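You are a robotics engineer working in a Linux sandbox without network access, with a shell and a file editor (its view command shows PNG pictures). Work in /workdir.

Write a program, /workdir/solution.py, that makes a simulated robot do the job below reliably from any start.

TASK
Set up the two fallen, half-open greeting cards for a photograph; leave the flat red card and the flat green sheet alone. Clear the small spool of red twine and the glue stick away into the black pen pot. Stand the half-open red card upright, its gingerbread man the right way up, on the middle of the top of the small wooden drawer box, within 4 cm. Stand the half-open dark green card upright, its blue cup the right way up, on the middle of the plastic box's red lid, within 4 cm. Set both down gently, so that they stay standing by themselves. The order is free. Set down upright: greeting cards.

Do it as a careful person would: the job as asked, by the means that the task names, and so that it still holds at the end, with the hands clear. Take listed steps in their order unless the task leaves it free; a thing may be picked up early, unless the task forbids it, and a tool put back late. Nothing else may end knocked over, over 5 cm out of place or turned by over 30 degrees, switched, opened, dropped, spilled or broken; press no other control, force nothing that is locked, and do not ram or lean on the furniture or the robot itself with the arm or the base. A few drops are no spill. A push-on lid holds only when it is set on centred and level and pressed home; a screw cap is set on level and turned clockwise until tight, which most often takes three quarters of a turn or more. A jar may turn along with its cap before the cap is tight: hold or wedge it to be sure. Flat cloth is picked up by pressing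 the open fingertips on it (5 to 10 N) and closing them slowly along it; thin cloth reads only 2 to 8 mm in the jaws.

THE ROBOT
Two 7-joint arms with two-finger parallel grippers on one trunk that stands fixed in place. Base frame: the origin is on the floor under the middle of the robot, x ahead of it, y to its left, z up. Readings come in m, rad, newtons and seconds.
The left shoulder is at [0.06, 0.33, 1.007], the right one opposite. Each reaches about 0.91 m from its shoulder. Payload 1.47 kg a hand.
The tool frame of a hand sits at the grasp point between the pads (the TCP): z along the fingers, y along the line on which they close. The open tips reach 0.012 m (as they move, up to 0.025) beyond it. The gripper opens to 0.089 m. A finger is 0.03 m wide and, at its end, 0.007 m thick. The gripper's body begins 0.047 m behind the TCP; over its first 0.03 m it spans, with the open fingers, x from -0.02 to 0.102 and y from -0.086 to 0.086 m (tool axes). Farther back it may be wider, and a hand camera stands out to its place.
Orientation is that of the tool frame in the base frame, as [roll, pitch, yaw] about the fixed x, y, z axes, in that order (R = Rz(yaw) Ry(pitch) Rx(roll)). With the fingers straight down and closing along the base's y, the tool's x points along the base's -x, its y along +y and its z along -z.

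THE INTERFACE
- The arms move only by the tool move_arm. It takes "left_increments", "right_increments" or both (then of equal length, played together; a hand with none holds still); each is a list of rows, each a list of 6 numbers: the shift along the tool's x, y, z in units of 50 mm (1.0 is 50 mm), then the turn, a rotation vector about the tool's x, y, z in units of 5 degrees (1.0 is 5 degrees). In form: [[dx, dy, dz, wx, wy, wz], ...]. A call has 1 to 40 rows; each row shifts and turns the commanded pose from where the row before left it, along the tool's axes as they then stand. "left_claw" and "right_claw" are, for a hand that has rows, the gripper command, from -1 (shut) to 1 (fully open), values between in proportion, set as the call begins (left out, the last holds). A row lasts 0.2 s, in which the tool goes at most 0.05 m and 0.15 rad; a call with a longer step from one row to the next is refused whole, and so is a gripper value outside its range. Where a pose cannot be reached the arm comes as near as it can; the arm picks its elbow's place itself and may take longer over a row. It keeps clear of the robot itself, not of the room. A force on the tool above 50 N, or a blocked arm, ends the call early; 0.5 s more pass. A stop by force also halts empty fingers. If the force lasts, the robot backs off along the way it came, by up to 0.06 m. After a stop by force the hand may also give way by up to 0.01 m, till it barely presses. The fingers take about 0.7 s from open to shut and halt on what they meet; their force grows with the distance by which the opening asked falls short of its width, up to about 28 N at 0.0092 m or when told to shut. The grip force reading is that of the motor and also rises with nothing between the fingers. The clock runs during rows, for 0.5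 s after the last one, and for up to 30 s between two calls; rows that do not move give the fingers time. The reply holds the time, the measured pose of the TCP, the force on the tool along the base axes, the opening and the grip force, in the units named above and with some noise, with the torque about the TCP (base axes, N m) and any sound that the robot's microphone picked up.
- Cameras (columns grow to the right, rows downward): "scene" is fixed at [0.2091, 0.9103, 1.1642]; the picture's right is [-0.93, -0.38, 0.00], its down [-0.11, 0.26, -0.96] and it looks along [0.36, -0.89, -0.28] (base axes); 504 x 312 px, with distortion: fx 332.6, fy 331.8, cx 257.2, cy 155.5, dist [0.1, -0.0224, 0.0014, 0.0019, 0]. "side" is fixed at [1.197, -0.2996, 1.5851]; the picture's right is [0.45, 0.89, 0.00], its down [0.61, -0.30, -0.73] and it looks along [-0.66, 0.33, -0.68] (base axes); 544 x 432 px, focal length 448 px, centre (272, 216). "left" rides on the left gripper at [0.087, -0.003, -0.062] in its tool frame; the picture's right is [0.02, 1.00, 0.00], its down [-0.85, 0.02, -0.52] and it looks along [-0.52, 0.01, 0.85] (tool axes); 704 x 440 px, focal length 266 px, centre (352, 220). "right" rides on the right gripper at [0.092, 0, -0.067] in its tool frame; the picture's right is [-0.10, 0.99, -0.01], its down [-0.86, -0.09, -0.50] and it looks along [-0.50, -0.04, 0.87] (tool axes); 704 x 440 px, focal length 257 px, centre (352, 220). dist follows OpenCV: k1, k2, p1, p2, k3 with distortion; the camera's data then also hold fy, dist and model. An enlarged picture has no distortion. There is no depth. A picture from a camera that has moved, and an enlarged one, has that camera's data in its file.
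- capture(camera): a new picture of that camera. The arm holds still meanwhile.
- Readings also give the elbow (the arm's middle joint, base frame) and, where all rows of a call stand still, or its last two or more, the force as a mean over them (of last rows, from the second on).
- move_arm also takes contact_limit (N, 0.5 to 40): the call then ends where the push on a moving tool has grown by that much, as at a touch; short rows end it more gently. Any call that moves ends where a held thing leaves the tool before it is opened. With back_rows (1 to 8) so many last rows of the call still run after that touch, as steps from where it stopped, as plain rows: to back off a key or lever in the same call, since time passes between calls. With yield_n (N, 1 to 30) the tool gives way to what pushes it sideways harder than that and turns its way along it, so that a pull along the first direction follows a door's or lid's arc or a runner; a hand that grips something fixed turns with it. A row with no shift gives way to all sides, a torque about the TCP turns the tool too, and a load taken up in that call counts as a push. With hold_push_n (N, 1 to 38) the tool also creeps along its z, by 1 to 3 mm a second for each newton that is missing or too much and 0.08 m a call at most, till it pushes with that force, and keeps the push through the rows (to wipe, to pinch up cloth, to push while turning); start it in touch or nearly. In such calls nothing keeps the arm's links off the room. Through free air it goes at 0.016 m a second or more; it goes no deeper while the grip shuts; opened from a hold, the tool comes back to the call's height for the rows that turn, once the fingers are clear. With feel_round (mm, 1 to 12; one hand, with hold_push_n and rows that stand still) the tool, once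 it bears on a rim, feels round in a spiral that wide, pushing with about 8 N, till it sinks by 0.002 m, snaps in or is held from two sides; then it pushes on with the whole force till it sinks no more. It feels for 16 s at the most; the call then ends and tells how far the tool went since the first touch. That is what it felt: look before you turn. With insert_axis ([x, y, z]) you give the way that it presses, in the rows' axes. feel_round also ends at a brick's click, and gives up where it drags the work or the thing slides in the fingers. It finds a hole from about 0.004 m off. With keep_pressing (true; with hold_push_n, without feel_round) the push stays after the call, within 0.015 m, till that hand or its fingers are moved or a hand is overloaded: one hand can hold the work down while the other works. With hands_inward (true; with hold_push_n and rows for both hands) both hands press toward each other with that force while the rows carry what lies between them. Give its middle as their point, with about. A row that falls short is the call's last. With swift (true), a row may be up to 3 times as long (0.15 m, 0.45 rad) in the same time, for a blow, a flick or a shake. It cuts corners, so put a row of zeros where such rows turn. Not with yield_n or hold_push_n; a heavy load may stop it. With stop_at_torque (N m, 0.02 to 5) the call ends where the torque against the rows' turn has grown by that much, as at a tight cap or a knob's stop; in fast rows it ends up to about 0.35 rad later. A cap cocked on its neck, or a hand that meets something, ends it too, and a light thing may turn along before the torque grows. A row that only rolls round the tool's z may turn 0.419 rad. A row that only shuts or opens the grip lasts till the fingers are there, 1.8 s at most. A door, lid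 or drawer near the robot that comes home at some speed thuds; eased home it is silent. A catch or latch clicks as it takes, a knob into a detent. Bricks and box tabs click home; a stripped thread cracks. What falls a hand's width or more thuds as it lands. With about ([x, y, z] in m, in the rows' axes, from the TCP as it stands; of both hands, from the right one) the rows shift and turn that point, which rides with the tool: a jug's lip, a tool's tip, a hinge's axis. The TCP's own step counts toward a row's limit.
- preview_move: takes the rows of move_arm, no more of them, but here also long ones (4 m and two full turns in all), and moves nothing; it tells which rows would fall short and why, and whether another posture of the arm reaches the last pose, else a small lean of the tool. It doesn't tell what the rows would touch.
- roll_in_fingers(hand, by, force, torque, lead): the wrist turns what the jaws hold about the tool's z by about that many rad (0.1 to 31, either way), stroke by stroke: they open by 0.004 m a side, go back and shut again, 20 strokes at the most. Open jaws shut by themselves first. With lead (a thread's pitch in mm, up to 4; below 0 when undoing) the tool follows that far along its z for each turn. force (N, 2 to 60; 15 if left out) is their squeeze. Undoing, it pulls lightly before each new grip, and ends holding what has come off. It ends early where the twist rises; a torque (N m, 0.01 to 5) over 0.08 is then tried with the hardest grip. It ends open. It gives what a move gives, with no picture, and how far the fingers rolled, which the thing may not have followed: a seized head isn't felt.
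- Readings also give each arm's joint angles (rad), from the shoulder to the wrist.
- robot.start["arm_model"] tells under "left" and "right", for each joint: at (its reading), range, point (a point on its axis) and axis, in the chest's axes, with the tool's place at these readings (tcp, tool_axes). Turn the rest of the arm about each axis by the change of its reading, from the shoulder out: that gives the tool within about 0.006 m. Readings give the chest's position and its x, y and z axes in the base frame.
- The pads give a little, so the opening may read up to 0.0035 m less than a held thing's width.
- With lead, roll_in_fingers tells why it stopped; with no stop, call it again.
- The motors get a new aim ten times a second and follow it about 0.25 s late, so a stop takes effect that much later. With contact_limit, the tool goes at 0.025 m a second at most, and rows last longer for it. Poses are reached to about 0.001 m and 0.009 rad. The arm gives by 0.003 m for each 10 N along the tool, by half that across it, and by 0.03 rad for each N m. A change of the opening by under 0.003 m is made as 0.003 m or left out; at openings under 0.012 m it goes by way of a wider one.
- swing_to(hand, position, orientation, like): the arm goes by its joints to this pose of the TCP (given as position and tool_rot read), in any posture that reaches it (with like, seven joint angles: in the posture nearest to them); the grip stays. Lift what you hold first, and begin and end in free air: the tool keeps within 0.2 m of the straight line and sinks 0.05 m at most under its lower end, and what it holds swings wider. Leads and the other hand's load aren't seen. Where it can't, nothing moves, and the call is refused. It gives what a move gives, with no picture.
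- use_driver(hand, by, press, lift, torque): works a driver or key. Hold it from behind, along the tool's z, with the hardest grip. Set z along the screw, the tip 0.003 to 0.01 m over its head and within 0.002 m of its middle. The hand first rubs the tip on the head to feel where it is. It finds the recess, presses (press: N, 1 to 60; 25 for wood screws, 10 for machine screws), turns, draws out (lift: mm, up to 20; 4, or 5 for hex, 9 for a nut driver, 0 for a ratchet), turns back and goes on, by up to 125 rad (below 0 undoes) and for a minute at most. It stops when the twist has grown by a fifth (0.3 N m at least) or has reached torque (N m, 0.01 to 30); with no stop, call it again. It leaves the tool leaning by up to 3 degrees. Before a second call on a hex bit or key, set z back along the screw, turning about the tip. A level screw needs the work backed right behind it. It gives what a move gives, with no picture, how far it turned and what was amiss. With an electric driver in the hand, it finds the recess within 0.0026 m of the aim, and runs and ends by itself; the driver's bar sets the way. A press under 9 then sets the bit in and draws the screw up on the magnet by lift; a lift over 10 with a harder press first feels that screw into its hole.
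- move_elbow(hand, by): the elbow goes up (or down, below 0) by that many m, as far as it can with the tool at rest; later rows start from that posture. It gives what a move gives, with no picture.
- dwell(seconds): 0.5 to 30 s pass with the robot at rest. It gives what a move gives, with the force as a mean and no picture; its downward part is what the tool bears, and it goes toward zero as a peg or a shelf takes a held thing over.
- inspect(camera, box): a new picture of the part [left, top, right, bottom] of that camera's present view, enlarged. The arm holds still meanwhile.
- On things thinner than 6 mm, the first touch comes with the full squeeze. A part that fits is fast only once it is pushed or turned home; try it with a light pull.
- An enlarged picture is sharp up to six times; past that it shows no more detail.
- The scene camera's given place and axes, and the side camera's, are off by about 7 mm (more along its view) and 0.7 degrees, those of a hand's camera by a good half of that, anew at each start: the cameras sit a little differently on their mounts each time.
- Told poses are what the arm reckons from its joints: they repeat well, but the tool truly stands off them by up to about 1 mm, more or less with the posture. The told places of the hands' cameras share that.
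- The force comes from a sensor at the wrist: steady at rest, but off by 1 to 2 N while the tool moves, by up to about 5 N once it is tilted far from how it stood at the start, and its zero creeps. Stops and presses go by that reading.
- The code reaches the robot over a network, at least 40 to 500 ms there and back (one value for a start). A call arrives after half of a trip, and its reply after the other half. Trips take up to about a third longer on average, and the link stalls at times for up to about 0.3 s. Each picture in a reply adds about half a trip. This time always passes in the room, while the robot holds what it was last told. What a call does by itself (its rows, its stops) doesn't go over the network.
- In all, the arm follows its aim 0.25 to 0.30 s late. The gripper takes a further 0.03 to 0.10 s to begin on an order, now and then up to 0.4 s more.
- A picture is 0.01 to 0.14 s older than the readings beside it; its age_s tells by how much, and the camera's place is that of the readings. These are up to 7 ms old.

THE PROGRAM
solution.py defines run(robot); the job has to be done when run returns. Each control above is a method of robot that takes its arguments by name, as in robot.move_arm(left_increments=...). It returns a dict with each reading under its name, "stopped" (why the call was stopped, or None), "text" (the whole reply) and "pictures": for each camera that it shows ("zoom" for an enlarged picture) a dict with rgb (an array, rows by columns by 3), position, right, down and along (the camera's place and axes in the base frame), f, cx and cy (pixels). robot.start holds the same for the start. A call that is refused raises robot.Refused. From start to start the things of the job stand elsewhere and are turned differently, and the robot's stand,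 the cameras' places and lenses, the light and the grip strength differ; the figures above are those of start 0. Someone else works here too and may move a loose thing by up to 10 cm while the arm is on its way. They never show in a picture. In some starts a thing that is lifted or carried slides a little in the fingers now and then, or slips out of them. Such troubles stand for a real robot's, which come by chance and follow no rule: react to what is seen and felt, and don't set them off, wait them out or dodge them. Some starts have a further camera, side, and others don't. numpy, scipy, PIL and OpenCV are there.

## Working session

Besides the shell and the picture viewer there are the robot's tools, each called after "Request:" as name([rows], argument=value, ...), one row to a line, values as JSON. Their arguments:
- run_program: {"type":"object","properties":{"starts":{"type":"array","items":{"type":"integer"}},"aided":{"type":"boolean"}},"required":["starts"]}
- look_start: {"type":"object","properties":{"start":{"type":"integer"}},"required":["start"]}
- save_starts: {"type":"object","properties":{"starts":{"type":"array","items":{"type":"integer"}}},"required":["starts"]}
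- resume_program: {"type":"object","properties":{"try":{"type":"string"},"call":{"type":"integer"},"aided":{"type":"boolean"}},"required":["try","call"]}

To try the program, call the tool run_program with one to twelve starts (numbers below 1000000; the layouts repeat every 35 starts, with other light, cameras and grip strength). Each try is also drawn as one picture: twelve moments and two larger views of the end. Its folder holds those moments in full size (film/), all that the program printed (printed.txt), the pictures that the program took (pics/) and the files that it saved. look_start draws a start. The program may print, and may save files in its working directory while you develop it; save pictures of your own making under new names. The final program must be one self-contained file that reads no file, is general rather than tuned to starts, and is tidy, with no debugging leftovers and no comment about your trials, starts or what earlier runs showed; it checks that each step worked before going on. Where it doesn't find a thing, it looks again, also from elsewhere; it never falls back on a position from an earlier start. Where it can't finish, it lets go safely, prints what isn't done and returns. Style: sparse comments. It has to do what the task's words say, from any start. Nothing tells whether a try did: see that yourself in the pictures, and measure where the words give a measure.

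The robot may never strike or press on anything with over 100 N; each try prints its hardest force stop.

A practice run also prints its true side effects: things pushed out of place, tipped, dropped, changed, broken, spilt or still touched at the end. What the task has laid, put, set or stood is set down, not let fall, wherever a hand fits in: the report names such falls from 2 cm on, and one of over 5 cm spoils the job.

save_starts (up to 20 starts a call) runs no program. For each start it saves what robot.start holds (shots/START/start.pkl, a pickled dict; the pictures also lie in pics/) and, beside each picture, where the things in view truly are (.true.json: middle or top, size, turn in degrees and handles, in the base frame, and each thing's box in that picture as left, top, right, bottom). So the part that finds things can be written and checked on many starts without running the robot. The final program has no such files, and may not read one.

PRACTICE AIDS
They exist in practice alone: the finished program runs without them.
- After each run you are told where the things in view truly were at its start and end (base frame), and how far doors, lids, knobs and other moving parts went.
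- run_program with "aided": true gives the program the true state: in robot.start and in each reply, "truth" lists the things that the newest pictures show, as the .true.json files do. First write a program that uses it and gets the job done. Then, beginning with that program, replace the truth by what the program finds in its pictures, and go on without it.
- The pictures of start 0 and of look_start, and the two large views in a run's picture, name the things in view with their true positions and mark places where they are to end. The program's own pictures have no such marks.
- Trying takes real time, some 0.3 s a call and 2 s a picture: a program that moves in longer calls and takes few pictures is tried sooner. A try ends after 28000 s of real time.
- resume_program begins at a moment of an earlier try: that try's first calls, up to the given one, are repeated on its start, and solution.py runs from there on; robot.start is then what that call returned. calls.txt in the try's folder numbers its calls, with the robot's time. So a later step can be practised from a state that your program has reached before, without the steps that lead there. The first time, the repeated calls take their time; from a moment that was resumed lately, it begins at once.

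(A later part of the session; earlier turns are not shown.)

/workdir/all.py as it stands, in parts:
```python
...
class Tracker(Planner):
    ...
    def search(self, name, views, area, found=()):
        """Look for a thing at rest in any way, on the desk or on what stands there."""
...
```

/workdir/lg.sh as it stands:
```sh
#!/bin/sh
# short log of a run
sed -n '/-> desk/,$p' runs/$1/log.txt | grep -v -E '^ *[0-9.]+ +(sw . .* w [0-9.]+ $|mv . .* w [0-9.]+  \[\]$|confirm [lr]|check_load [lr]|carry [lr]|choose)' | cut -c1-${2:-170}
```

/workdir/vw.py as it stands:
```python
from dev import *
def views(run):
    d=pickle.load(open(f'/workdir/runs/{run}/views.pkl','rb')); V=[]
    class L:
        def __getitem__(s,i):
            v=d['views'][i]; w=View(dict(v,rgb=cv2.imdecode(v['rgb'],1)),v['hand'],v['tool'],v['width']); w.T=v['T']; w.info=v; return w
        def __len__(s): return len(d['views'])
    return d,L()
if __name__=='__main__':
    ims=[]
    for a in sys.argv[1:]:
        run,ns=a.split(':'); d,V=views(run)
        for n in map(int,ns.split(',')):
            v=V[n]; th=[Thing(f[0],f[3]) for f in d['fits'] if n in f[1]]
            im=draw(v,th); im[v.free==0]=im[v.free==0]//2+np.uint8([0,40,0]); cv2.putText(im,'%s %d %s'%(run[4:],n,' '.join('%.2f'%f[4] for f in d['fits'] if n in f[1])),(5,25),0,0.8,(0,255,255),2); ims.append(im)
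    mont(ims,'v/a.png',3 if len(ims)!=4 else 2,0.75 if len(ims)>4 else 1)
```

Request:
run_program(starts=[35,37,39,46,47,50,51,53,55,56,57,66], aided=true)

```text
start 35: the program ran to its end; ended at 347 s after 199 calls; force stops 0; side effects: none; picture: runs/024_start35/film.png
truly, at the start (base frame, m): twine spool middle [0.63, 0.205, 0.78], turned -84.0 degrees; pen pot middle [0.744, 0.196, 0.819], turned 53.0 degrees; glue stick middle [0.493, 0.501, 0.812], turned 122.0 degrees; gingerbread greeting card middle [0.522, 0.16, 0.792], turned -61.0 degrees; small drawer box middle [0.804, -0.01, 0.828], turned -80.0 degrees; cocoa thank-you card middle [0.577, -0.283, 0.792], turned -59.0 degrees; lid middle [0.579, -0.023, 0.823], turned -89.0 degrees
truly, at the end (base frame, m): twine spool middle [0.759, 0.203, 0.79], turned -103.0 degrees; pen pot middle [0.744, 0.196, 0.819], turned 53.0 degrees; glue stick middle [0.721, 0.2, 0.823], turned 87.0 degrees; gingerbread greeting card middle [0.807, -0.024, 0.966], turned -156.0 degrees; small drawer box middle [0.804, -0.01, 0.828], turned -80.0 degrees; cocoa thank-you card middle [0.59, -0.03, 0.902], turned -105.0 degrees; lid middle [0.579, -0.023, 0.823], turned -89.0 degrees
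truly, parts that move: pull tab slides from 0 (shut) to 12 (open) mm: 0 at the start, 0 to 0 on the way, 0 at the end; buttons drawer slides from 0 (shut) to 95 (open) mm: 0 at the start, 0 to 0 on the way, 0 at the end; bells drawer slides from 0 (shut) to 95 (open) mm: 0 at the start, 0 to 0 on the way, 0 at the end; twine drawer slides from 0 (shut) to 95 (open) mm: 0 at the start, 0 to 0 on the way, 0 at the end; foam drawer slides from 0 (shut) to 95 (open) mm: 0 at the start, 0 to 0 on the way, 0 at the end; gems drawer slides from 0 (shut) to 95 (open) mm: 0 at the start, 0 to 0 on the way, 0 at the end; spare drawer slides from 0 (shut) to 95 (open) mm: 0 at the start, 0 to 0 on the way, 0 at the end; heat tool switch slides from 0 (shut) to 8 (open) mm: 0 at the start, 0 to 0 on the way, 0 at the end
All done.

start 37: the program ran to its end; ended at 366 s after 210 calls; force stops 0; side effects: none; picture: runs/024_start37/film.png
truly, at the start (base frame, m): twine spool middle [0.598, 0.14, 0.773], turned -89.0 degrees; pen pot middle [0.809, 0.172, 0.813], turned 81.0 degrees; glue stick middle [0.441, 0.246, 0.806], turned -148.0 degrees; gingerbread greeting card middle [0.486, 0.105, 0.786], turned -66.0 degrees; small drawer box middle [0.751, -0.094, 0.821], turned -80.0 degrees; cocoa thank-you card middle [0.504, -0.341, 0.786], turned -64.0 degrees; lid middle [0.52, -0.101, 0.817], turned -89.0 degrees; scrap box middle [0.52, -0.101, 0.788], turned -89.0 degrees
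truly, at the end (base frame, m): twine spool middle [0.831, 0.168, 0.784], turned -141.0 degrees; pen pot middle [0.812, 0.172, 0.813], turned 78.0 degrees; glue stick middle [0.796, 0.18, 0.816], turned -109.0 degrees; gingerbread greeting card middle [0.743, -0.103, 0.959], turned 144.0 degrees; small drawer box middle [0.751, -0.094, 0.821], turned -80.0 degrees; cocoa thank-you card middle [0.532, -0.108, 0.895], turned -105.0 degrees; lid middle [0.52, -0.101, 0.817], turned -89.0 degrees
truly, parts that move: pull tab slides from 0 (shut) to 12 (open) mm: 0 at the start, 0 to 0 on the way, 0 at the end; buttons drawer slides from 0 (shut) to 95 (open) mm: 0 at the start, 0 to 0 on the way, 0 at the end; bells drawer slides from 0 (shut) to 95 (open) mm: 0 at the start, 0 to 0 on the way, 0 at the end; foam drawer slides from 0 (shut) to 95 (open) mm: 0 at the start, 0 to 0 on the way, 0 at the end; twine drawer slides from 0 (shut) to 95 (open) mm: 0 at the start, 0 to 0 on the way, 0 at the end; gems drawer slides from 0 (shut) to 95 (open) mm: 0 at the start, 0 to 0 on the way, 0 at the end; spare drawer slides from 0 (shut) to 95 (open) mm: 0 at the start, 0 to 0 on the way, 0 at the end; glass cleaner spray trigger turns from 0 (shut) to 20 (open) degrees: -0 at the start, -0 to -0 on the way, -0 at the end
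Trying again: the green card isn't where it should be
All done.

start 39: the program ran to its end; ended at 413 s after 225 calls; force stops 0; side effects: none; picture: runs/024_start39/film.png
truly, at the start (base frame, m): twine spool middle [0.65, 0.134, 0.776], turned -88.0 degrees; pen pot middle [0.86, 0.201, 0.816], turned 108.0 degrees; glue stick middle [0.464, 0.117, 0.809], turned 162.0 degrees; gingerbread greeting card middle [0.555, 0.104, 0.789], turned -79.0 degrees; small drawer box middle [0.806, -0.096, 0.824], turned -84.0 degrees; cocoa thank-you card middle [0.562, -0.348, 0.789], turned -64.0 degrees; lid middle [0.583, -0.093, 0.82], turned -71.0 degrees; scrap box middle [0.583, -0.093, 0.791], turned -71.0 degrees
truly, at the end (base frame, m): twine spool middle [0.847, 0.197, 0.787], turned -2.0 degrees; pen pot middle [0.86, 0.201, 0.816], turned 108.0 degrees; glue stick middle [0.875, 0.205, 0.819], turned 122.0 degrees; gingerbread greeting card middle [0.793, -0.091, 0.962], turned 79.0 degrees; small drawer box middle [0.806, -0.096, 0.824], turned -84.0 degrees; cocoa thank-you card middle [0.569, -0.09, 0.899], turned 93.0 degrees; lid middle [0.583, -0.093, 0.82], turned -71.0 degrees
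truly, parts that move: pull tab slides from 0 (shut) to 12 (open) mm: 0 at the start, 0 to 0 on the way, 0 at the end; buttons drawer slides from 0 (shut) to 95 (open) mm: 0 at the start, 0 to 0 on the way, 0 at the end; bells drawer slides from 0 (shut) to 95 (open) mm: 0 at the start, 0 to 0 on the way, 0 at the end; foam drawer slides from 0 (shut) to 95 (open) mm: 0 at the start, 0 to 0 on the way, 0 at the end; twine drawer slides from 0 (shut) to 95 (open) mm: 0 at the start, 0 to 0 on the way, 0 at the end; gems drawer slides from 0 (shut) to 95 (open) mm: 0 at the start, 0 to 0 on the way, 0 at the end; spare drawer slides from 0 (shut) to 95 (open) mm: 0 at the start, 0 to 0 on the way, 0 at the end; blending foam slides from 0 (shut) to 5 (open) mm: -0 at the start, -0 to -0 on the way, -0 at the end
Trying again: the red card isn't where it should be
All done.

start 46: the program ran to its end; ended at 420 s after 207 calls; force stops 0; side effects: none; picture: runs/024_start46/film.png
truly, at the start (base frame, m): twine spool middle [0.567, 0.146, 0.776], turned -87.0 degrees; pen pot middle [0.77, 0.229, 0.816], turned -91.0 degrees; glue stick middle [0.409, 0.328, 0.809], turned -87.0 degrees; gingerbread greeting card middle [0.457, 0.106, 0.788], turned -64.0 degrees; small drawer box middle [0.728, -0.075, 0.824], turned -87.0 degrees; cocoa thank-you card middle [0.492, -0.339, 0.788], turned -62.0 degrees; lid middle [0.508, -0.082, 0.82], turned -105.0 degrees; scrap box middle [0.508, -0.082, 0.79], turned -105.0 degrees
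truly, at the end (base frame, m): twine spool middle [0.777, 0.222, 0.787], turned 27.0 degrees; pen pot middle [0.769, 0.228, 0.816], turned -92.0 degrees; glue stick middle [0.752, 0.244, 0.819], turned -34.0 degrees; gingerbread greeting card middle [0.736, -0.086, 0.962], turned -133.0 degrees; small drawer box middle [0.728, -0.075, 0.824], turned -87.0 degrees; cocoa thank-you card middle [0.518, -0.092, 0.898], turned -121.0 degrees; lid middle [0.508, -0.082, 0.82], turned -105.0 degrees
truly, parts that move: pull tab slides from 0 (shut) to 12 (open) mm: 0 at the start, 0 to 0 on the way, 0 at the end; buttons drawer slides from 0 (shut) to 95 (open) mm: 0 at the start, 0 to 0 on the way, 0 at the end; bells drawer slides from 0 (shut) to 95 (open) mm: 0 at the start, 0 to 0 on the way, 0 at the end; foam drawer slides from 0 (shut) to 95 (open) mm: 0 at the start, 0 to 0 on the way, 0 at the end; twine drawer slides from 0 (shut) to 95 (open) mm: 0 at the start, 0 to 0 on the way, 0 at the end; gems drawer slides from 0 (shut) to 95 (open) mm: 0 at the start, 0 to 0 on the way, 0 at the end; spare drawer slides from 0 (shut) to 95 (open) mm: 0 at the start, 0 to 0 on the way, 0 at the end; blending foam slides from 0 (shut) to 5 (open) mm: -0 at the start, -0 to -0 on the way, -0 at the end
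All done.

start 47: the program ran to its end; ended at 371 s after 199 calls; force stops 0; side effects: none; picture: runs/024_start47/film.png
truly, at the start (base frame, m): twine spool middle [0.625, 0.156, 0.772], turned -87.0 degrees; pen pot middle [0.739, 0.183, 0.812], turned -171.0 degrees; glue stick middle [0.532, 0.444, 0.805], turned 158.0 degrees; gingerbread greeting card middle [0.514, 0.118, 0.785], turned -64.0 degrees; small drawer box middle [0.774, -0.068, 0.82], turned -88.0 degrees; cocoa thank-you card middle [0.544, -0.327, 0.785], turned -63.0 degrees; lid middle [0.561, -0.072, 0.816], turned -85.0 degrees
truly, at the end (base frame, m): twine spool middle [0.76, 0.177, 0.783], turned -131.0 degrees; pen pot middle [0.741, 0.183, 0.812], turned -173.0 degrees; glue stick middle [0.724, 0.189, 0.815], turned 114.0 degrees; gingerbread greeting card middle [0.779, -0.081, 0.958], turned -150.0 degrees; small drawer box middle [0.774, -0.068, 0.82], turned -88.0 degrees; cocoa thank-you card middle [0.574, -0.079, 0.895], turned -101.0 degrees; lid middle [0.561, -0.072, 0.816], turned -85.0 degrees
truly, parts that move: pull tab slides from 0 (shut) to 12 (open) mm: 0 at the start, 0 to 0 on the way, 0 at the end; buttons drawer slides from 0 (shut) to 95 (open) mm: 0 at the start, 0 to 0 on the way, 0 at the end; bells drawer slides from 0 (shut) to 95 (open) mm: 0 at the start, 0 to 0 on the way, 0 at the end; foam drawer slides from 0 (shut) to 95 (open) mm: 0 at the start, 0 to 0 on the way, 0 at the end; twine drawer slides from 0 (shut) to 95 (open) mm: 0 at the start, 0 to 0 on the way, 0 at the end; gems drawer slides from 0 (shut) to 95 (open) mm: 0 at the start, 0 to 0 on the way, 0 at the end; spare drawer slides from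 0 (shut) to 95 (open) mm: 0 at the start, 0 to 0 on the way, 0 at the end; heat tool switch slides from 0 (shut) to 8 (open) mm: 0 at the start, 0 to 0 on the way, 0 at the end
All done.

start 50: the program ran to its end; ended at 322 s after 198 calls; force stops 0; side effects: none; picture: runs/024_start50/film.png
truly, at the start (base frame, m): twine spool middle [0.603, 0.141, 0.777], turned -85.0 degrees; pen pot middle [0.757, 0.218, 0.817], turned -60.0 degrees; glue stick middle [0.608, 0.246, 0.81], turned -45.0 degrees; gingerbread greeting card middle [0.494, 0.098, 0.789], turned -62.0 degrees; small drawer box middle [0.768, -0.08, 0.825], turned -80.0 degrees; cocoa thank-you card middle [0.54, -0.345, 0.789], turned -61.0 degrees; lid middle [0.542, -0.088, 0.821], turned -104.0 degrees; scrap box middle [0.542, -0.088, 0.792], turned -104.0 degrees
truly, at the end (base frame, m): twine spool middle [0.764, 0.213, 0.788], turned -8.0 degrees; pen pot middle [0.757, 0.219, 0.817], turned -60.0 degrees; glue stick middle [0.739, 0.233, 0.82], turned -28.0 degrees; gingerbread greeting card middle [0.773, -0.093, 0.963], turned -141.0 degrees; small drawer box middle [0.768, -0.08, 0.825], turned -80.0 degrees; cocoa thank-you card middle [0.552, -0.098, 0.899], turned -119.0 degrees; lid middle [0.542, -0.088, 0.821], turned -104.0 degrees
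truly, parts that move: pull tab slides from 0 (shut) to 12 (open) mm: 0 at the start, 0 to 0 on the way, 0 at the end; buttons drawer slides from 0 (shut) to 95 (open) mm: 0 at the start, 0 to 0 on the way, 0 at the end; bells drawer slides from 0 (shut) to 95 (open) mm: 0 at the start, 0 to 0 on the way, 0 at the end; foam drawer slides from 0 (shut) to 95 (open) mm: 0 at the start, 0 to 0 on the way, 0 at the end; twine drawer slides from 0 (shut) to 95 (open) mm: 0 at the start, 0 to 0 on the way, 0 at the end; gems drawer slides from 0 (shut) to 95 (open) mm: 0 at the start, 0 to 0 on the way, 0 at the end; spare drawer slides from 0 (shut) to 95 (open) mm: 0 at the start, 0 to 0 on the way, 0 at the end; heat tool switch slides from 0 (shut) to 8 (open) mm: 0 at the start, 0 to 0 on the way, 0 at the end
All done.

start 51: the program ran to its end; ended at 351 s after 211 calls; force stops 0; side effects: none; picture: runs/024_start51/film.png
truly, at the start (base frame, m): twine spool middle [0.594, 0.13, 0.784], turned -90.0 degrees; pen pot middle [0.708, 0.113, 0.823], turned -86.0 degrees; glue stick middle [0.561, 0.246, 0.816], turned 63.0 degrees; gingerbread greeting card middle [0.482, 0.096, 0.796], turned -67.0 degrees; small drawer box middle [0.736, -0.107, 0.832], turned -79.0 degrees; cocoa thank-you card middle [0.492, -0.35, 0.796], turned -65.0 degrees; lid middle [0.511, -0.087, 0.827], turned -83.0 degrees; scrap box middle [0.511, -0.087, 0.798], turned -83.0 degrees; ink pad lid middle [0.594, -0.31, 0.799], turned -90.0 degrees; ink pad middle [0.594, -0.31, 0.795], turned -90.0 degrees; buttons drawer middle [0.708, -0.018, 0.852], slid to 0.0 (shut 0.0, open 0.095); bells drawer middle [0.726, -0.109, 0.852], slid to 0.0 (shut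 0.0, open 0.095); ink pad lid middle [0.594, -0.31, 0.78], turned -90.0 degrees
truly, at the end (base frame, m): twine spool middle [0.716, 0.106, 0.794], turned -163.0 degrees; pen pot middle [0.709, 0.115, 0.823], turned -85.0 degrees; glue stick middle [0.687, 0.124, 0.827], turned 39.0 degrees; gingerbread greeting card middle [0.727, -0.117, 0.97], turned 145.0 degrees; small drawer box middle [0.736, -0.107, 0.832], turned -79.0 degrees; cocoa thank-you card middle [0.524, -0.092, 0.906], turned -98.0 degrees; lid middle [0.511, -0.087, 0.827], turned -83.0 degrees
truly, parts that move: buttons drawer slides from 0 (shut) to 95 (open) mm: 0 at the start, 0 to 0 on the way, 0 at the end; bells drawer slides from 0 (shut) to 95 (open) mm: 0 at the start, 0 to 0 on the way, 0 at the end; pull tab slides from 0 (shut) to 12 (open) mm: 0 at the start, 0 to 0 on the way, 0 at the end; foam drawer slides from 0 (shut) to 95 (open) mm: 0 at the start, 0 to 0 on the way, 0 at the end; twine drawer slides from 0 (shut) to 95 (open) mm: 0 at the start, 0 to 0 on the way, 0 at the end; gems drawer slides from 0 (shut) to 95 (open) mm: 0 at the start, 0 to 0 on the way, 0 at the end; spare drawer slides from 0 (shut) to 95 (open) mm: 0 at the start, 0 to 0 on the way, 0 at the end; blending foam slides from 0 (shut) to 5 (open) mm: -0 at the start, -0 to -0 on the way, -0 at the end
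Trying again: the red card isn't where it should be
All done.

start 53: the program ran to its end; ended at 326 s after 202 calls; force stops 0; side effects: none; picture: runs/024_start53/film.png
truly, at the start (base frame, m): twine spool middle [0.643, 0.208, 0.783], turned -87.0 degrees; pen pot middle [0.811, 0.251, 0.822], turned -83.0 degrees; glue stick middle [0.534, 0.535, 0.815], turned 14.0 degrees; gingerbread greeting card middle [0.533, 0.168, 0.795], turned -63.0 degrees; small drawer box middle [0.799, -0.013, 0.831], turned -86.0 degrees; cocoa thank-you card middle [0.568, -0.277, 0.795], turned -62.0 degrees; lid middle [0.572, -0.015, 0.826], turned -88.0 degrees
truly, at the end (base frame, m): twine spool middle [0.829, 0.251, 0.793], turned -123.0 degrees; pen pot middle [0.812, 0.253, 0.822], turned -82.0 degrees; glue stick middle [0.79, 0.259, 0.826], turned -15.0 degrees; gingerbread greeting card middle [0.798, -0.027, 0.969], turned -162.0 degrees; small drawer box middle [0.799, -0.013, 0.831], turned -86.0 degrees; cocoa thank-you card middle [0.585, -0.021, 0.905], turned -104.0 degrees; lid middle [0.572, -0.015, 0.826], turned -88.0 degrees
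truly, parts that move: pull tab slides from 0 (shut) to 12 (open) mm: 0 at the start, 0 to 0 on the way, 0 at the end; buttons drawer slides from 0 (shut) to 95 (open) mm: 0 at the start, 0 to 0 on the way, 0 at the end; bells drawer slides from 0 (shut) to 95 (open) mm: 0 at the start, 0 to 0 on the way, 0 at the end; twine drawer slides from 0 (shut) to 95 (open) mm: 0 at the start, 0 to 0 on the way, 0 at the end; foam drawer slides from 0 (shut) to 95 (open) mm: 0 at the start, 0 to 0 on the way, 0 at the end; gems drawer slides from 0 (shut) to 95 (open) mm: 0 at the start, 0 to 0 on the way, 0 at the end; spare drawer slides from 0 (shut) to 95 (open) mm: 0 at the start, 0 to 0 on the way, 0 at the end; heat tool switch slides from 0 (shut) to 8 (open) mm: 0 at the start, 0 to 0 on the way, 0 at the end
All done.

start 55: the program ran to its end; ended at 389 s after 226 calls; force stops 0; side effects: none; picture: runs/024_start55/film.png
truly, at the start (base frame, m): twine spool middle [0.633, 0.154, 0.767], turned -84.0 degrees; pen pot middle [0.838, 0.2, 0.807], turned -175.0 degrees; glue stick middle [0.414, 0.246, 0.8], turned 78.0 degrees; gingerbread greeting card middle [0.526, 0.108, 0.779], turned -61.0 degrees; small drawer box middle [0.803, -0.07, 0.815], turned -69.0 degrees; cocoa thank-you card middle [0.583, -0.334, 0.779], turned -59.0 degrees; lid middle [0.582, -0.091, 0.811], turned -96.0 degrees; tag with embossing powder middle [0.452, 0.813, 0.752], turned -93.0 degrees
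truly, at the end (base frame, m): twine spool middle [0.824, 0.196, 0.778], turned -162.0 degrees; pen pot middle [0.838, 0.2, 0.807], turned -175.0 degrees; glue stick middle [0.858, 0.212, 0.81], turned 44.0 degrees; gingerbread greeting card middle [0.808, -0.083, 0.953], turned -145.0 degrees; small drawer box middle [0.803, -0.07, 0.815], turned -69.0 degrees; cocoa thank-you card middle [0.593, -0.099, 0.889], turned -112.0 degrees; lid middle [0.582, -0.091, 0.811], turned -96.0 degrees
truly, parts that move: pull tab slides from 0 (shut) to 12 (open) mm: 0 at the start, 0 to 0 on the way, 0 at the end; phone arm turns from 0 (shut) to 80 (open) degrees: 0 at the start, 0 to 0 on the way, 0 at the end; buttons drawer slides from 0 (shut) to 95 (open) mm: 0 at the start, 0 to 0 on the way, 0 at the end; bells drawer slides from 0 (shut) to 95 (open) mm: 0 at the start, 0 to 0 on the way, 0 at the end; foam drawer slides from 0 (shut) to 95 (open) mm: 0 at the start, 0 to 0 on the way, 0 at the end; twine drawer slides from 0 (shut) to 95 (open) mm: 0 at the start, 0 to 0 on the way, 0 at the end; gems drawer slides from 0 (shut) to 95 (open) mm: 0 at the start, 0 to 0 on the way, 0 at the end; spare drawer slides from 0 (shut) to 95 (open) mm: 0 at the start, 0 to 0 on the way, 0 at the end
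Trying again: the pen pot isn't where it should be
All done.

start 56: the program ran to its end; ended at 373 s after 222 calls; force stops 0; side effects: none; picture: runs/024_start56/film.png
truly, at the start (base frame, m): twine spool middle [0.595, 0.117, 0.766], turned -90.0 degrees; pen pot middle [0.81, 0.142, 0.806], turned -15.0 degrees; glue stick middle [0.583, 0.335, 0.799], turned -165.0 degrees; gingerbread greeting card middle [0.483, 0.083, 0.778], turned -66.0 degrees; small drawer box middle [0.744, -0.115, 0.814], turned -84.0 degrees; cocoa thank-you card middle [0.494, -0.363, 0.778], turned -65.0 degrees; lid middle [0.508, -0.118, 0.81], turned -109.0 degrees; scrap box middle [0.508, -0.118, 0.78], turned -109.0 degrees
truly, at the end (base frame, m): twine spool middle [0.825, 0.136, 0.777], turned -133.0 degrees; pen pot middle [0.812, 0.141, 0.806], turned -18.0 degrees; glue stick middle [0.796, 0.146, 0.809], turned 178.0 degrees; gingerbread greeting card middle [0.735, -0.126, 0.952], turned 155.0 degrees; small drawer box middle [0.744, -0.115, 0.814], turned -84.0 degrees; cocoa thank-you card middle [0.516, -0.129, 0.888], turned -124.0 degrees; lid middle [0.508, -0.118, 0.81], turned -109.0 degrees
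truly, parts that move: pull tab slides from 0 (shut) to 12 (open) mm: 0 at the start, 0 to 0 on the way, 0 at the end; buttons drawer slides from 0 (shut) to 95 (open) mm: 0 at the start, 0 to 0 on the way, 0 at the end; bells drawer slides from 0 (shut) to 95 (open) mm: 0 at the start, 0 to 0 on the way, 0 at the end; foam drawer slides from 0 (shut) to 95 (open) mm: 0 at the start, 0 to 0 on the way, 0 at the end; twine drawer slides from 0 (shut) to 95 (open) mm: 0 at the start, 0 to 0 on the way, 0 at the end; gems drawer slides from 0 (shut) to 95 (open) mm: 0 at the start, 0 to 0 on the way, 0 at the end; spare drawer slides from 0 (shut) to 95 (open) mm: 0 at the start, 0 to 0 on the way, 0 at the end; glass cleaner spray trigger turns from 0 (shut) to 20 (open) degrees: -0 at the start, -0 to -0 on the way, -0 at the end
Trying again: the red card isn't where it should be
All done.

start 57: the program ran to its end; ended at 369 s after 223 calls; force stops 0; side effects: none; picture: runs/024_start57/film.png
truly, at the start (base frame, m): twine spool middle [0.624, 0.177, 0.777], turned -88.0 degrees; pen pot middle [0.803, 0.232, 0.816], turned 24.0 degrees; glue stick middle [0.565, 0.433, 0.809], turned 41.0 degrees; gingerbread greeting card middle [0.513, 0.14, 0.789], turned -65.0 degrees; small drawer box middle [0.771, -0.058, 0.825], turned -75.0 degrees; cocoa thank-you card middle [0.537, -0.305, 0.789], turned -63.0 degrees; lid middle [0.55, -0.07, 0.82], turned -95.0 degrees; scrap box middle [0.55, -0.07, 0.791], turned -95.0 degrees
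truly, at the end (base frame, m): twine spool middle [0.811, 0.227, 0.787], turned -14.0 degrees; pen pot middle [0.803, 0.232, 0.816], turned 24.0 degrees; glue stick middle [0.787, 0.246, 0.82], turned 66.0 degrees; gingerbread greeting card middle [0.774, -0.07, 0.963], turned -150.0 degrees; small drawer box middle [0.771, -0.058, 0.825], turned -75.0 degrees; cocoa thank-you card middle [0.563, -0.087, 0.899], turned -110.0 degrees; lid middle [0.55, -0.07, 0.82], turned -95.0 degrees
truly, parts that move: pull tab slides from 0 (shut) to 12 (open) mm: 0 at the start, 0 to 0 on the way, 0 at the end; buttons drawer slides from 0 (shut) to 95 (open) mm: 0 at the start, 0 to 0 on the way, 0 at the end; bells drawer slides from 0 (shut) to 95 (open) mm: 0 at the start, 0 to 0 on the way, 0 at the end; foam drawer slides from 0 (shut) to 95 (open) mm: 0 at the start, 0 to 0 on the way, 0 at the end; twine drawer slides from 0 (shut) to 95 (open) mm: 0 at the start, 0 to 0 on the way, 0 at the end; gems drawer slides from 0 (shut) to 95 (open) mm: 0 at the start, 0 to 0 on the way, 0 at the end; spare drawer slides from 0 (shut) to 95 (open) mm: 0 at the start, 0 to 0 on the way, 0 at the end; blending foam slides from 0 (shut) to 5 (open) mm: -0 at the start, -0 to -0 on the way, -0 at the end
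Trying again: the green card isn't where it should be
All done.

start 66: the program ran to its end; ended at 384 s after 229 calls; force stops 0; side effects: none; picture: runs/024_start66/film.png
truly, at the start (base frame, m): twine spool middle [0.599, 0.039, 0.778], turned -93.0 degrees; pen pot middle [0.787, 0.033, 0.818], turned 93.0 degrees; glue stick middle [0.589, 0.36, 0.811], turned 70.0 degrees; gingerbread greeting card middle [0.485, 0.012, 0.791], turned -70.0 degrees; small drawer box middle [0.736, -0.205, 0.826], turned -84.0 degrees; cocoa thank-you card middle [0.47, -0.434, 0.791], turned -68.0 degrees; lid middle [0.513, -0.173, 0.822], turned -74.0 degrees; scrap box middle [0.513, -0.173, 0.793], turned -74.0 degrees; buttons drawer middle [0.716, -0.113, 0.847], slid to 0.0 (shut 0.0, open 0.095)
truly, at the end (base frame, m): twine spool middle [0.772, 0.031, 0.789], turned -83.0 degrees; pen pot middle [0.787, 0.033, 0.818], turned 93.0 degrees; glue stick middle [0.797, 0.013, 0.821], turned 69.0 degrees; gingerbread greeting card middle [0.742, -0.217, 0.964], turned -146.0 degrees; small drawer box middle [0.736, -0.205, 0.826], turned -84.0 degrees; cocoa thank-you card middle [0.525, -0.178, 0.901], turned -90.0 degrees; lid middle [0.513, -0.173, 0.822], turned -74.0 degrees
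truly, parts that move: buttons drawer slides from 0 (shut) to 95 (open) mm: 0 at the start, 0 to 0 on the way, 0 at the end; pull tab slides from 0 (shut) to 12 (open) mm: 0 at the start, 0 to 0 on the way, 0 at the end; bells drawer slides from 0 (shut) to 95 (open) mm: 0 at the start, 0 to 0 on the way, 0 at the end; foam drawer slides from 0 (shut) to 95 (open) mm: 0 at the start, 0 to 0 on the way, 0 at the end; gems drawer slides from 0 (shut) to 95 (open) mm: 0 at the start, 0 to 0 on the way, 0 at the end; twine drawer slides from 0 (shut) to 95 (open) mm: 0 at the start, 0 to 0 on the way, 0 at the end; spare drawer slides from 0 (shut) to 95 (open) mm: 0 at the start, 0 to 0 on the way, 0 at the end; blending foam slides from 0 (shut) to 5 (open) mm: -0 at the start, -0 to -0 on the way, -0 at the end
Trying again: the red card isn't where it should be
All done.
```

```bash
cd /workdir && cat > sm.sh <<'E'
#!/bin/sh
# one line per run: locates, troubles, largest slide
for r in runs/$1_*; do python - $r <<'P'
import sys,re,numpy as np
L=open(sys.argv[1]+'/log.txt').read().splitlines()
ev=[l.split(None,1)[1].replace(" isn't where it should be","?").replace('TROUBLE the ','!') for l in L if re.search(r'\d (locate|let_go|free_hands)|(take|carry|put_in|stand|review|overview) TROUBLE|INJECTED|-> none',l)]
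sl=[(np.linalg.norm(eval(m.group(3))),np.linalg.norm(eval(m.group(2))),m.group(1)) for l in L if (m:=re.search(r'fit (\w+).*slid (\[.*?\]) (\[.*?\])',l))]
ld=[(np.linalg.norm(eval(m.group(2))),m.group(1)) for l in L if (m:=re.search(r'fit (glue|spool)[a-z ]*\[\d+\] \S+ step (\[.*?\])',l))]
pl=[m.group(1)[0]+m.group(2) for l in L if (m:=re.search(r'-> (left|right) (\S+)',l))]
print(sys.argv[1][9:],' '.join(pl),'| slid %.1fdeg %.1fmm %s'%max(sl,default=(0,0,'')),'small %.1f %s |'%max(ld,default=(0,'')),'; '.join(ev))
P
done
E
chmod +x sm.sh; ./sm.sh 024; ./lg.sh 024_start55 | sed -n 1,40p
```

```text
start35 l0.6 l2.5 r1.6 r1.2 | slid 1.5deg 2.7mm red small 0.7 glue | 
start37 l1.0 l2.5 l2.5 r1.1 r1.2 | slid 1.9deg 4.8mm green small 2.2 glue | take !green card?
start39 l1.2 l3.6 l2.1 l1.5 r1.5 | slid 3.9deg 5.9mm red small 3.9 glue | locate spool; take !red card?; locate red card
start46 l0.8 l1.9 r1.2 r1.1 | slid 0.9deg 1.3mm green small 1.0 spool | 
start47 l0.5 l2.7 r2.0 r1.2 | slid 5.3deg 10.3mm green small 0.6 glue | 
start50 l0.5 l2.2 r1.3 r1.1 | slid 0.7deg 0.9mm green small 8.9 spool | 
start51 l0.4 l2.3 r2.8 l2.5 r1.1 | slid 1.3deg 1.9mm green small 1.5 glue | take !red card?
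start53 l0.8 l2.2 r2.4 r1.1 | slid 2.6deg 2.9mm red small 1.3 glue | 
start55 l1.2 l2.9 r1.2 r1.1 | slid 1.4deg 2.4mm green small 1.3 spool | put_in !pen pot?; locate pen pot
start56 l0.8 l2.9 r1.3 l1.6 r1.1 | slid 4.0deg 5.7mm green small 3.4 glue | take !red card?
start57 l0.7 l2.2 r1.7 r1.2 r1.2 | slid 4.2deg 6.3mm green small 4.7 spool | take !green card?; locate green card
start66 l1.0 l2.8 r3.0 r1.4 r1.2 | slid 3.1deg 5.0mm red small 3.3 spool | locate spool; take !red card?; locate red card
 116.5  -> desk 0.7498 lid [582.0, -91.6, 784.8] green card [581.1, -331.1, 765.1] red card [523.8, 111.8, 765.3] drawer box [802.5, -70.1, 814.8] pen pot [838.5, 200.2, 
 116.5 plan glue stick
 116.5  -> left 1.2 tilt 27 steeper 0 cpu 2.0
 116.5 take glue stick
 126.5   fit glue stick [26] 0.64/0.59 step [0.1, 0.3, -0.0] [0.0, -0.0, -0.0] err [-0.2, 0.5, 0.6] 0
 130.3   fit glue stick [27] 0.66/0.62 step [0.1, -0.2, -0.0] [0.0, -0.0, 0.0] err [-0.1, 0.3, 0.6] 0
 133.1   fit glue stick [28] 0.66/0.59 step [-0.1, 0.0, -0.0] [0.0, -0.0, -0.0] err [-0.1, 0.3, 0.6] 0
 138.8   fit glue stick [29] 0.60/0.52 step [0.3, 0.3, 0.5] [0.3, -0.2, 0.0] err [-0.3, 0.4, -0.2] 0
 141.8   fit glue stick [30] 0.63/0.54 step [0.8, 0.3, 0.2] [0.1, -0.2, -0.0] err [0.4, 1.0, -0.3] 8
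 141.8   fit pen pot [31] 0.44/0.44 step [-0.5, 0.3, 0.0] [-0.0, 0.0, -0.0] err [-0.1, 0.5, -0.6] 0
 141.8 put_in left
 155.7 review glue stick
 159.5   fit glue stick [32, 33] 0.59/0.44 step [2.4, 0.3, 0.1] [0.1, -0.1, 0.4] err [-0.1, 0.5, 0.0] 0
 159.5 plan spool
 159.5  -> left 2.9 tilt 14 steeper 0 cpu 3.0
 159.5 take spool
 169.0   fit spool [34] 0.47/0.28 step [0.0, 0.3, -0.0] [-0.0, 0.0, 0.0] err [0.5, 0.2, -0.0] 0
 172.8   fit spool [35] 0.52/0.31 step [0.3, -0.2, -0.0] [-0.0, -0.0, 0.0] err [0.8, -0.0, -0.0] 0
 175.7   fit spool [36] 0.46/0.43 step [0.1, 0.4, -0.0] [-0.0, 0.0, 0.0] err [0.9, 0.3, -0.1] 0
 181.6   fit spool [37] 0.54/0.47 step [0.4, 0.2, -1.2] [-0.7, 1.1, -0.0] err [-0.9, -0.2, -1.7] 0
 184.0   fit spool [38] 0.62/0.62 step [0.4, 0.1, -0.4] [-0.4, 1.0, 0.0] err [-0.3, 0.8, -1.5] 14
 184.0   fit pen pot [39] 0.52/0.50 step [0.8, 0.2, 0.0] [0.0, -0.0, 0.0] err [0.8, 0.8, -0.6] 0
 184.0 put_in left
 185.3    mv l 33  2.5 [810.4, 202.2, 884.8] F [-0.3, 0.4, 0.9] w 0.0316 stopped in row 33 (left hand): the force on the tool changed by as much as was asked; the command
 193.1 put_in TROUBLE the pen pot isn't where it should be
 195.1   fit spool [40] 0.63/0.38 step [-0.0, -0.0, 0.0] [-0.3, 0.8, 0.0] err [-0.4, 0.2, -1.3] 14
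 195.1 review pen pot
 195.1 locate pen pot
 211.4   fit pen pot [41, 42, 43] 0.39/0.39 step [-0.6, -0.2, -0.2] [0.0, -0.0, 0.0] err [0.2, 0.5, -0.7] 0
 211.4 search pen pot
 215.5   fit pen pot [44, 45] 0.50/0.50 step [1.1, -0.5, -0.0] [-0.0, -0.0, -0.0] err [1.7, 0.3, -1.6] 0
 215.5   fit pen pot [44, 45] 0.49/0.49 step [1.4, -0.2, -0.6] [-0.0, -0.0, -0.0] err [1.6, 0.3, -1.3] 0
 215.5  -> pen 0.41 [0.84 0.2  0.81] pen 0.39 [0.84 0.2  0.81] pen 0.13 [0.87 0.35 0.8 ] taken cpu 0.4
 215.5 review glue stick
 221.2   fit glue stick [46, 47] 0.60/0.46 step [-0.6, -0.3, 0.7] [0.0, -0.0, -0.7] err [-0.7, 0.2, 0.7] 0
 228.8   fit spool [48] 0.55/0.33 step [0.4, -0.3, -0.0] [0.0, 0.0, 0.0] err [-0.9, 0.0, -1.6] 14
 228.8   fit pen pot [49] 0.46/0.44 step [-0.7, 0.1, 0.0] [-0.0, -0.0, -0.0] err [1.1, 0.4, -1.6] 0
 228.8 put_in left
 237.4    mv l 5 -0.16666666666666674  [812.2, 206.6, 883.7] F [-0.2, 0.5, -0.4] w 0.0372  ['heard: thud']
 242.9 review spool
```

```bash
cd /workdir && ./lg.sh 024_start50 | sed -n '/take spool/,/plan red/p'; ./lg.sh 024_start47 | sed -n '/take green/,/look_over/p'; ./lg.sh 024_start66 | sed -n '/take spool/,/plan red/p'; python vw.py 024_start66:41,42,44 024_start39:40,41,43
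```

```text
 146.0 take spool
 154.3   fit spool [34] 0.49/0.49 step [-0.9, -0.6, 0.0] [0.0, -0.0, 0.0] err [0.0, -1.1, -0.1] 0
 157.8   fit spool [35] 0.39/0.39 step [-0.2, -0.6, 0.0] [0.0, -0.0, 0.0] err [-0.2, -1.7, -0.1] 0
 160.5   fit spool [36] 0.45/0.24 step [-3.5, -8.2, 0.0] [0.0, -0.0, -0.0] err [-3.7, -9.9, -0.0] 0
 166.5   fit spool [37] 0.41/0.16 step [0.3, 0.5, -0.9] [0.3, -0.1, 0.0] err [-0.4, -2.0, 0.2] 0
 169.4   fit spool [38] 0.46/0.17 step [3.6, -2.9, -0.7] [-0.0, -0.1, 0.0] err [5.8, -5.0, -0.3] 1
 169.4   fit pen pot [39] 0.49/0.48 step [0.1, -0.5, 0.0] [-0.0, 0.0, -0.0] err [1.0, -1.6, -0.4] 0
 169.4 put_in left
 182.8 review spool
 186.2   fit spool [40, 41] 0.77/0.46 step [-4.2, 3.1, -0.1] [-0.2, -0.2, -0.0] err [0.2, -1.2, -0.5] 0
 186.2 plan red card
 270.3 take green card
 277.1   fit green card [52] 0.73/0.73 step [0.5, 1.3, 0.0] [0.0, -0.0, 0.0] err [-0.9, 4.9, -13.7] 90
 281.2   fit green card [53] 0.52/0.52 step [0.3, 0.4, 0.0] [-0.0, 0.0, -0.1] err [-0.6, 5.3, -13.7] 90
 284.3   fit green card [54] 0.62/0.62 step [0.1, -0.5, 0.0] [-0.0, 0.0, -0.1] err [-0.5, 4.8, -13.7] 90
 290.8   fit green card [55] 0.60/0.60 step [7.3, -3.8, 4.5] [1.4, -2.6, -5.1] err [-2.9, 4.7, -13.7] 90 #1 slid [-1.4, -1.9, 0.9] [-0.3, 0.6, 0.7]
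 298.1   fit green card [56] 0.61/0.61 step [-1.1, 3.5, -7.1] [-1.5, -0.4, -0.1] err [-13.3, 7.2, 3.0] 5 #1 slid [-3.5, 9.7, -0.4] [4.9, 2.0, -0.0]
 298.1   fit lid [57] 0.47/0.28 step [0.1, 0.5, 0.0] [0.0, 0.0, -0.0] err [-0.5, 0.8, -25.1] 0
 298.1 stand right
 303.2   fit green card [58] 0.61/0.61 step [1.1, -2.3, -5.7] [-3.4, -1.3, -0.0] err [-12.7, 8.4, 1.2] 4 #0 slid [1.1, -2.3, -5.7] [-3.4, -1.3, -0.0]
 306.9    mv r 40  1.5 [593.6, -120.1, 963.2] F [-1.6, -1.7, 1.2] w 0.0008 stopped in row 14 (right hand): the force on the tool changed by as much as was asked; the comm
 310.4   fit green card [59] 0.61/0.61 step [0.3, -0.5, -1.0] [-0.7, -0.3, 0.0] err [-13.3, 7.7, 0.8] 0 #0 slid [0.3, -0.5, -1.0] [-0.7, -0.3, 0.0]
 316.7 review green card
 321.4   fit green card [60, 61] 0.63/0.63 step [0.0, -1.1, -0.3] [0.5, 0.6, 0.1] err [-13.3, 7.6, 0.5] 0
 321.4   fit green card [60, 61] 0.63/0.63 step [0.1, -1.2, -0.4] [0.5, 0.5, 0.1] err [-13.2, 7.5, 0.4] 0
 321.4   fit green card [60, 61] 0.63/0.63 step [0.0, -0.0, -0.1] [0.0, 0.0, -0.0] err [-13.2, 7.5, 0.3] 0
 321.4 look_over
 157.2 take spool
 166.9   fit spool [34] 0.57/0.34 step [0.8, -0.9, -0.0] [-0.0, -0.0, -0.0] err [0.2, -0.9, 0.1] 0
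 170.6   fit spool [35] 0.57/0.57 step [-0.1, -0.1, -0.0] [0.0, -0.0, 0.0] err [0.0, -1.0, 0.1] 0
 173.4   fit spool [36] 0.54/0.54 step [-0.3, -0.2, -0.0] [-0.0, 0.0, 0.0] err [-0.2, -1.2, 0.1] 0
 179.3   fit spool [37] 0.58/0.58 step [1.6, 0.9, -2.7] [0.2, -0.4, 0.0] err [2.1, 0.9, -4.3] 0
 181.2   fit spool [38] 0.60/0.60 step [-0.3, -0.1, 0.8] [0.1, -0.5, -0.0] err [3.6, 0.0, -1.9] 28
 181.2   fit pen pot [39] 0.45/0.44 step [0.1, -0.1, 0.0] [0.0, 0.0, 0.0] err [-0.7, -1.1, -0.8] 0
 181.2 put_in left
 195.0 review spool
 199.6   fit spool [40, 41] 0.13/0.01 step [0.8, 0.6, 0.0] [0.1, 0.1, 0.0] err [13.3, 16.5, -0.8] 0
 199.6 locate spool
 207.4   fit spool [42, 43, 44] 0.14/0.01 step [0.6, -1.2, -0.1] [-0.0, -0.1, 0.0] err [13.1, 14.8, -0.8] 0
 207.4 search spool
 212.3   fit spool [45, 46] 0.54/0.37 step [0.7, -1.1, -0.3] [-1.6, -0.2, -0.2] err [-0.3, -0.9, -0.4] 0
 212.3   fit spool [45, 46] 0.51/0.35 step [-0.2, -2.6, 0.1] [-0.8, -0.5, 0.0] err [0.4, -1.9, -4.0] 0
 212.3  -> spo 0.40 [0.77 0.03 0.79] spo 0.34 [0.77 0.03 0.78] spo 0.07 [0.73 0.19 0.78] taken cpu 0.3
 212.3 plan red card
```

View /workdir/v/a.png

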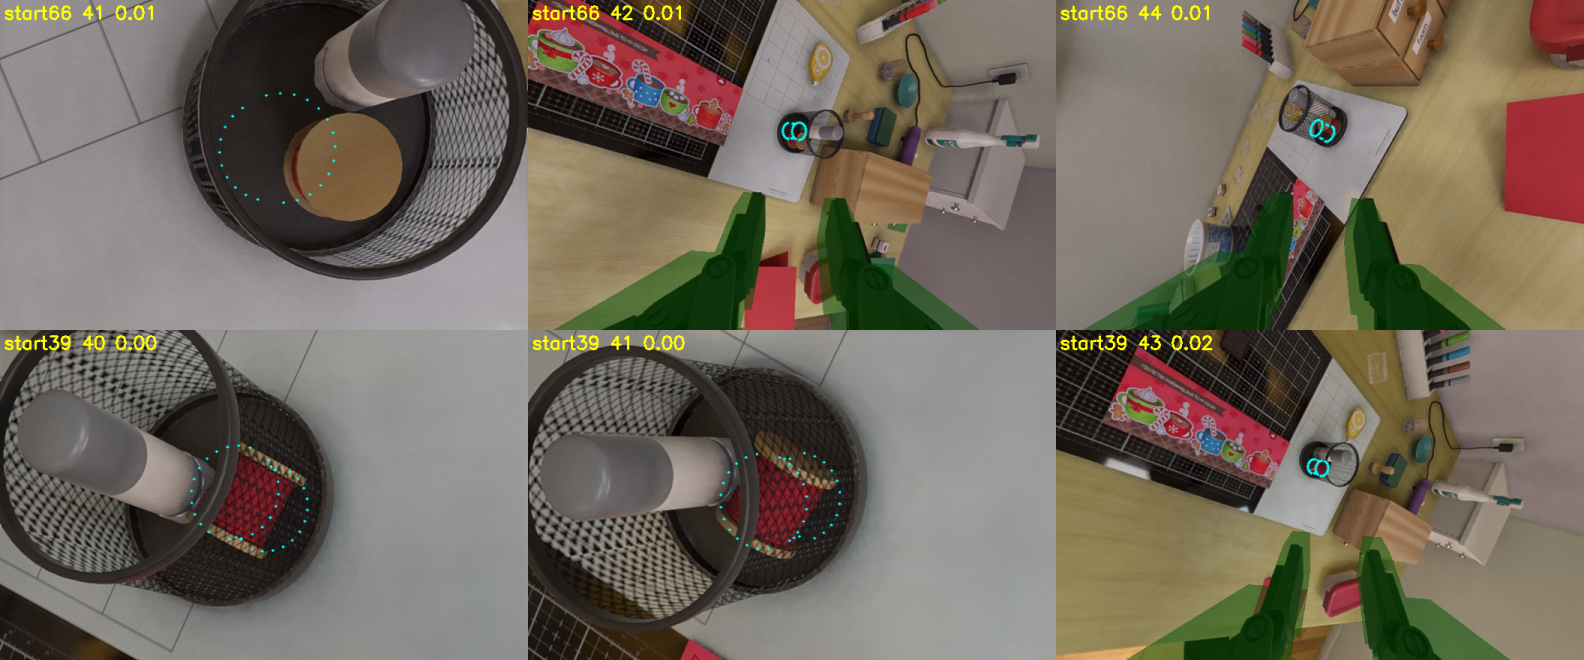

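```bash
cd /workdir && python vw.py 024_start50:34,35,36,37,38 024_start66:37
```

```text
(no output)
```

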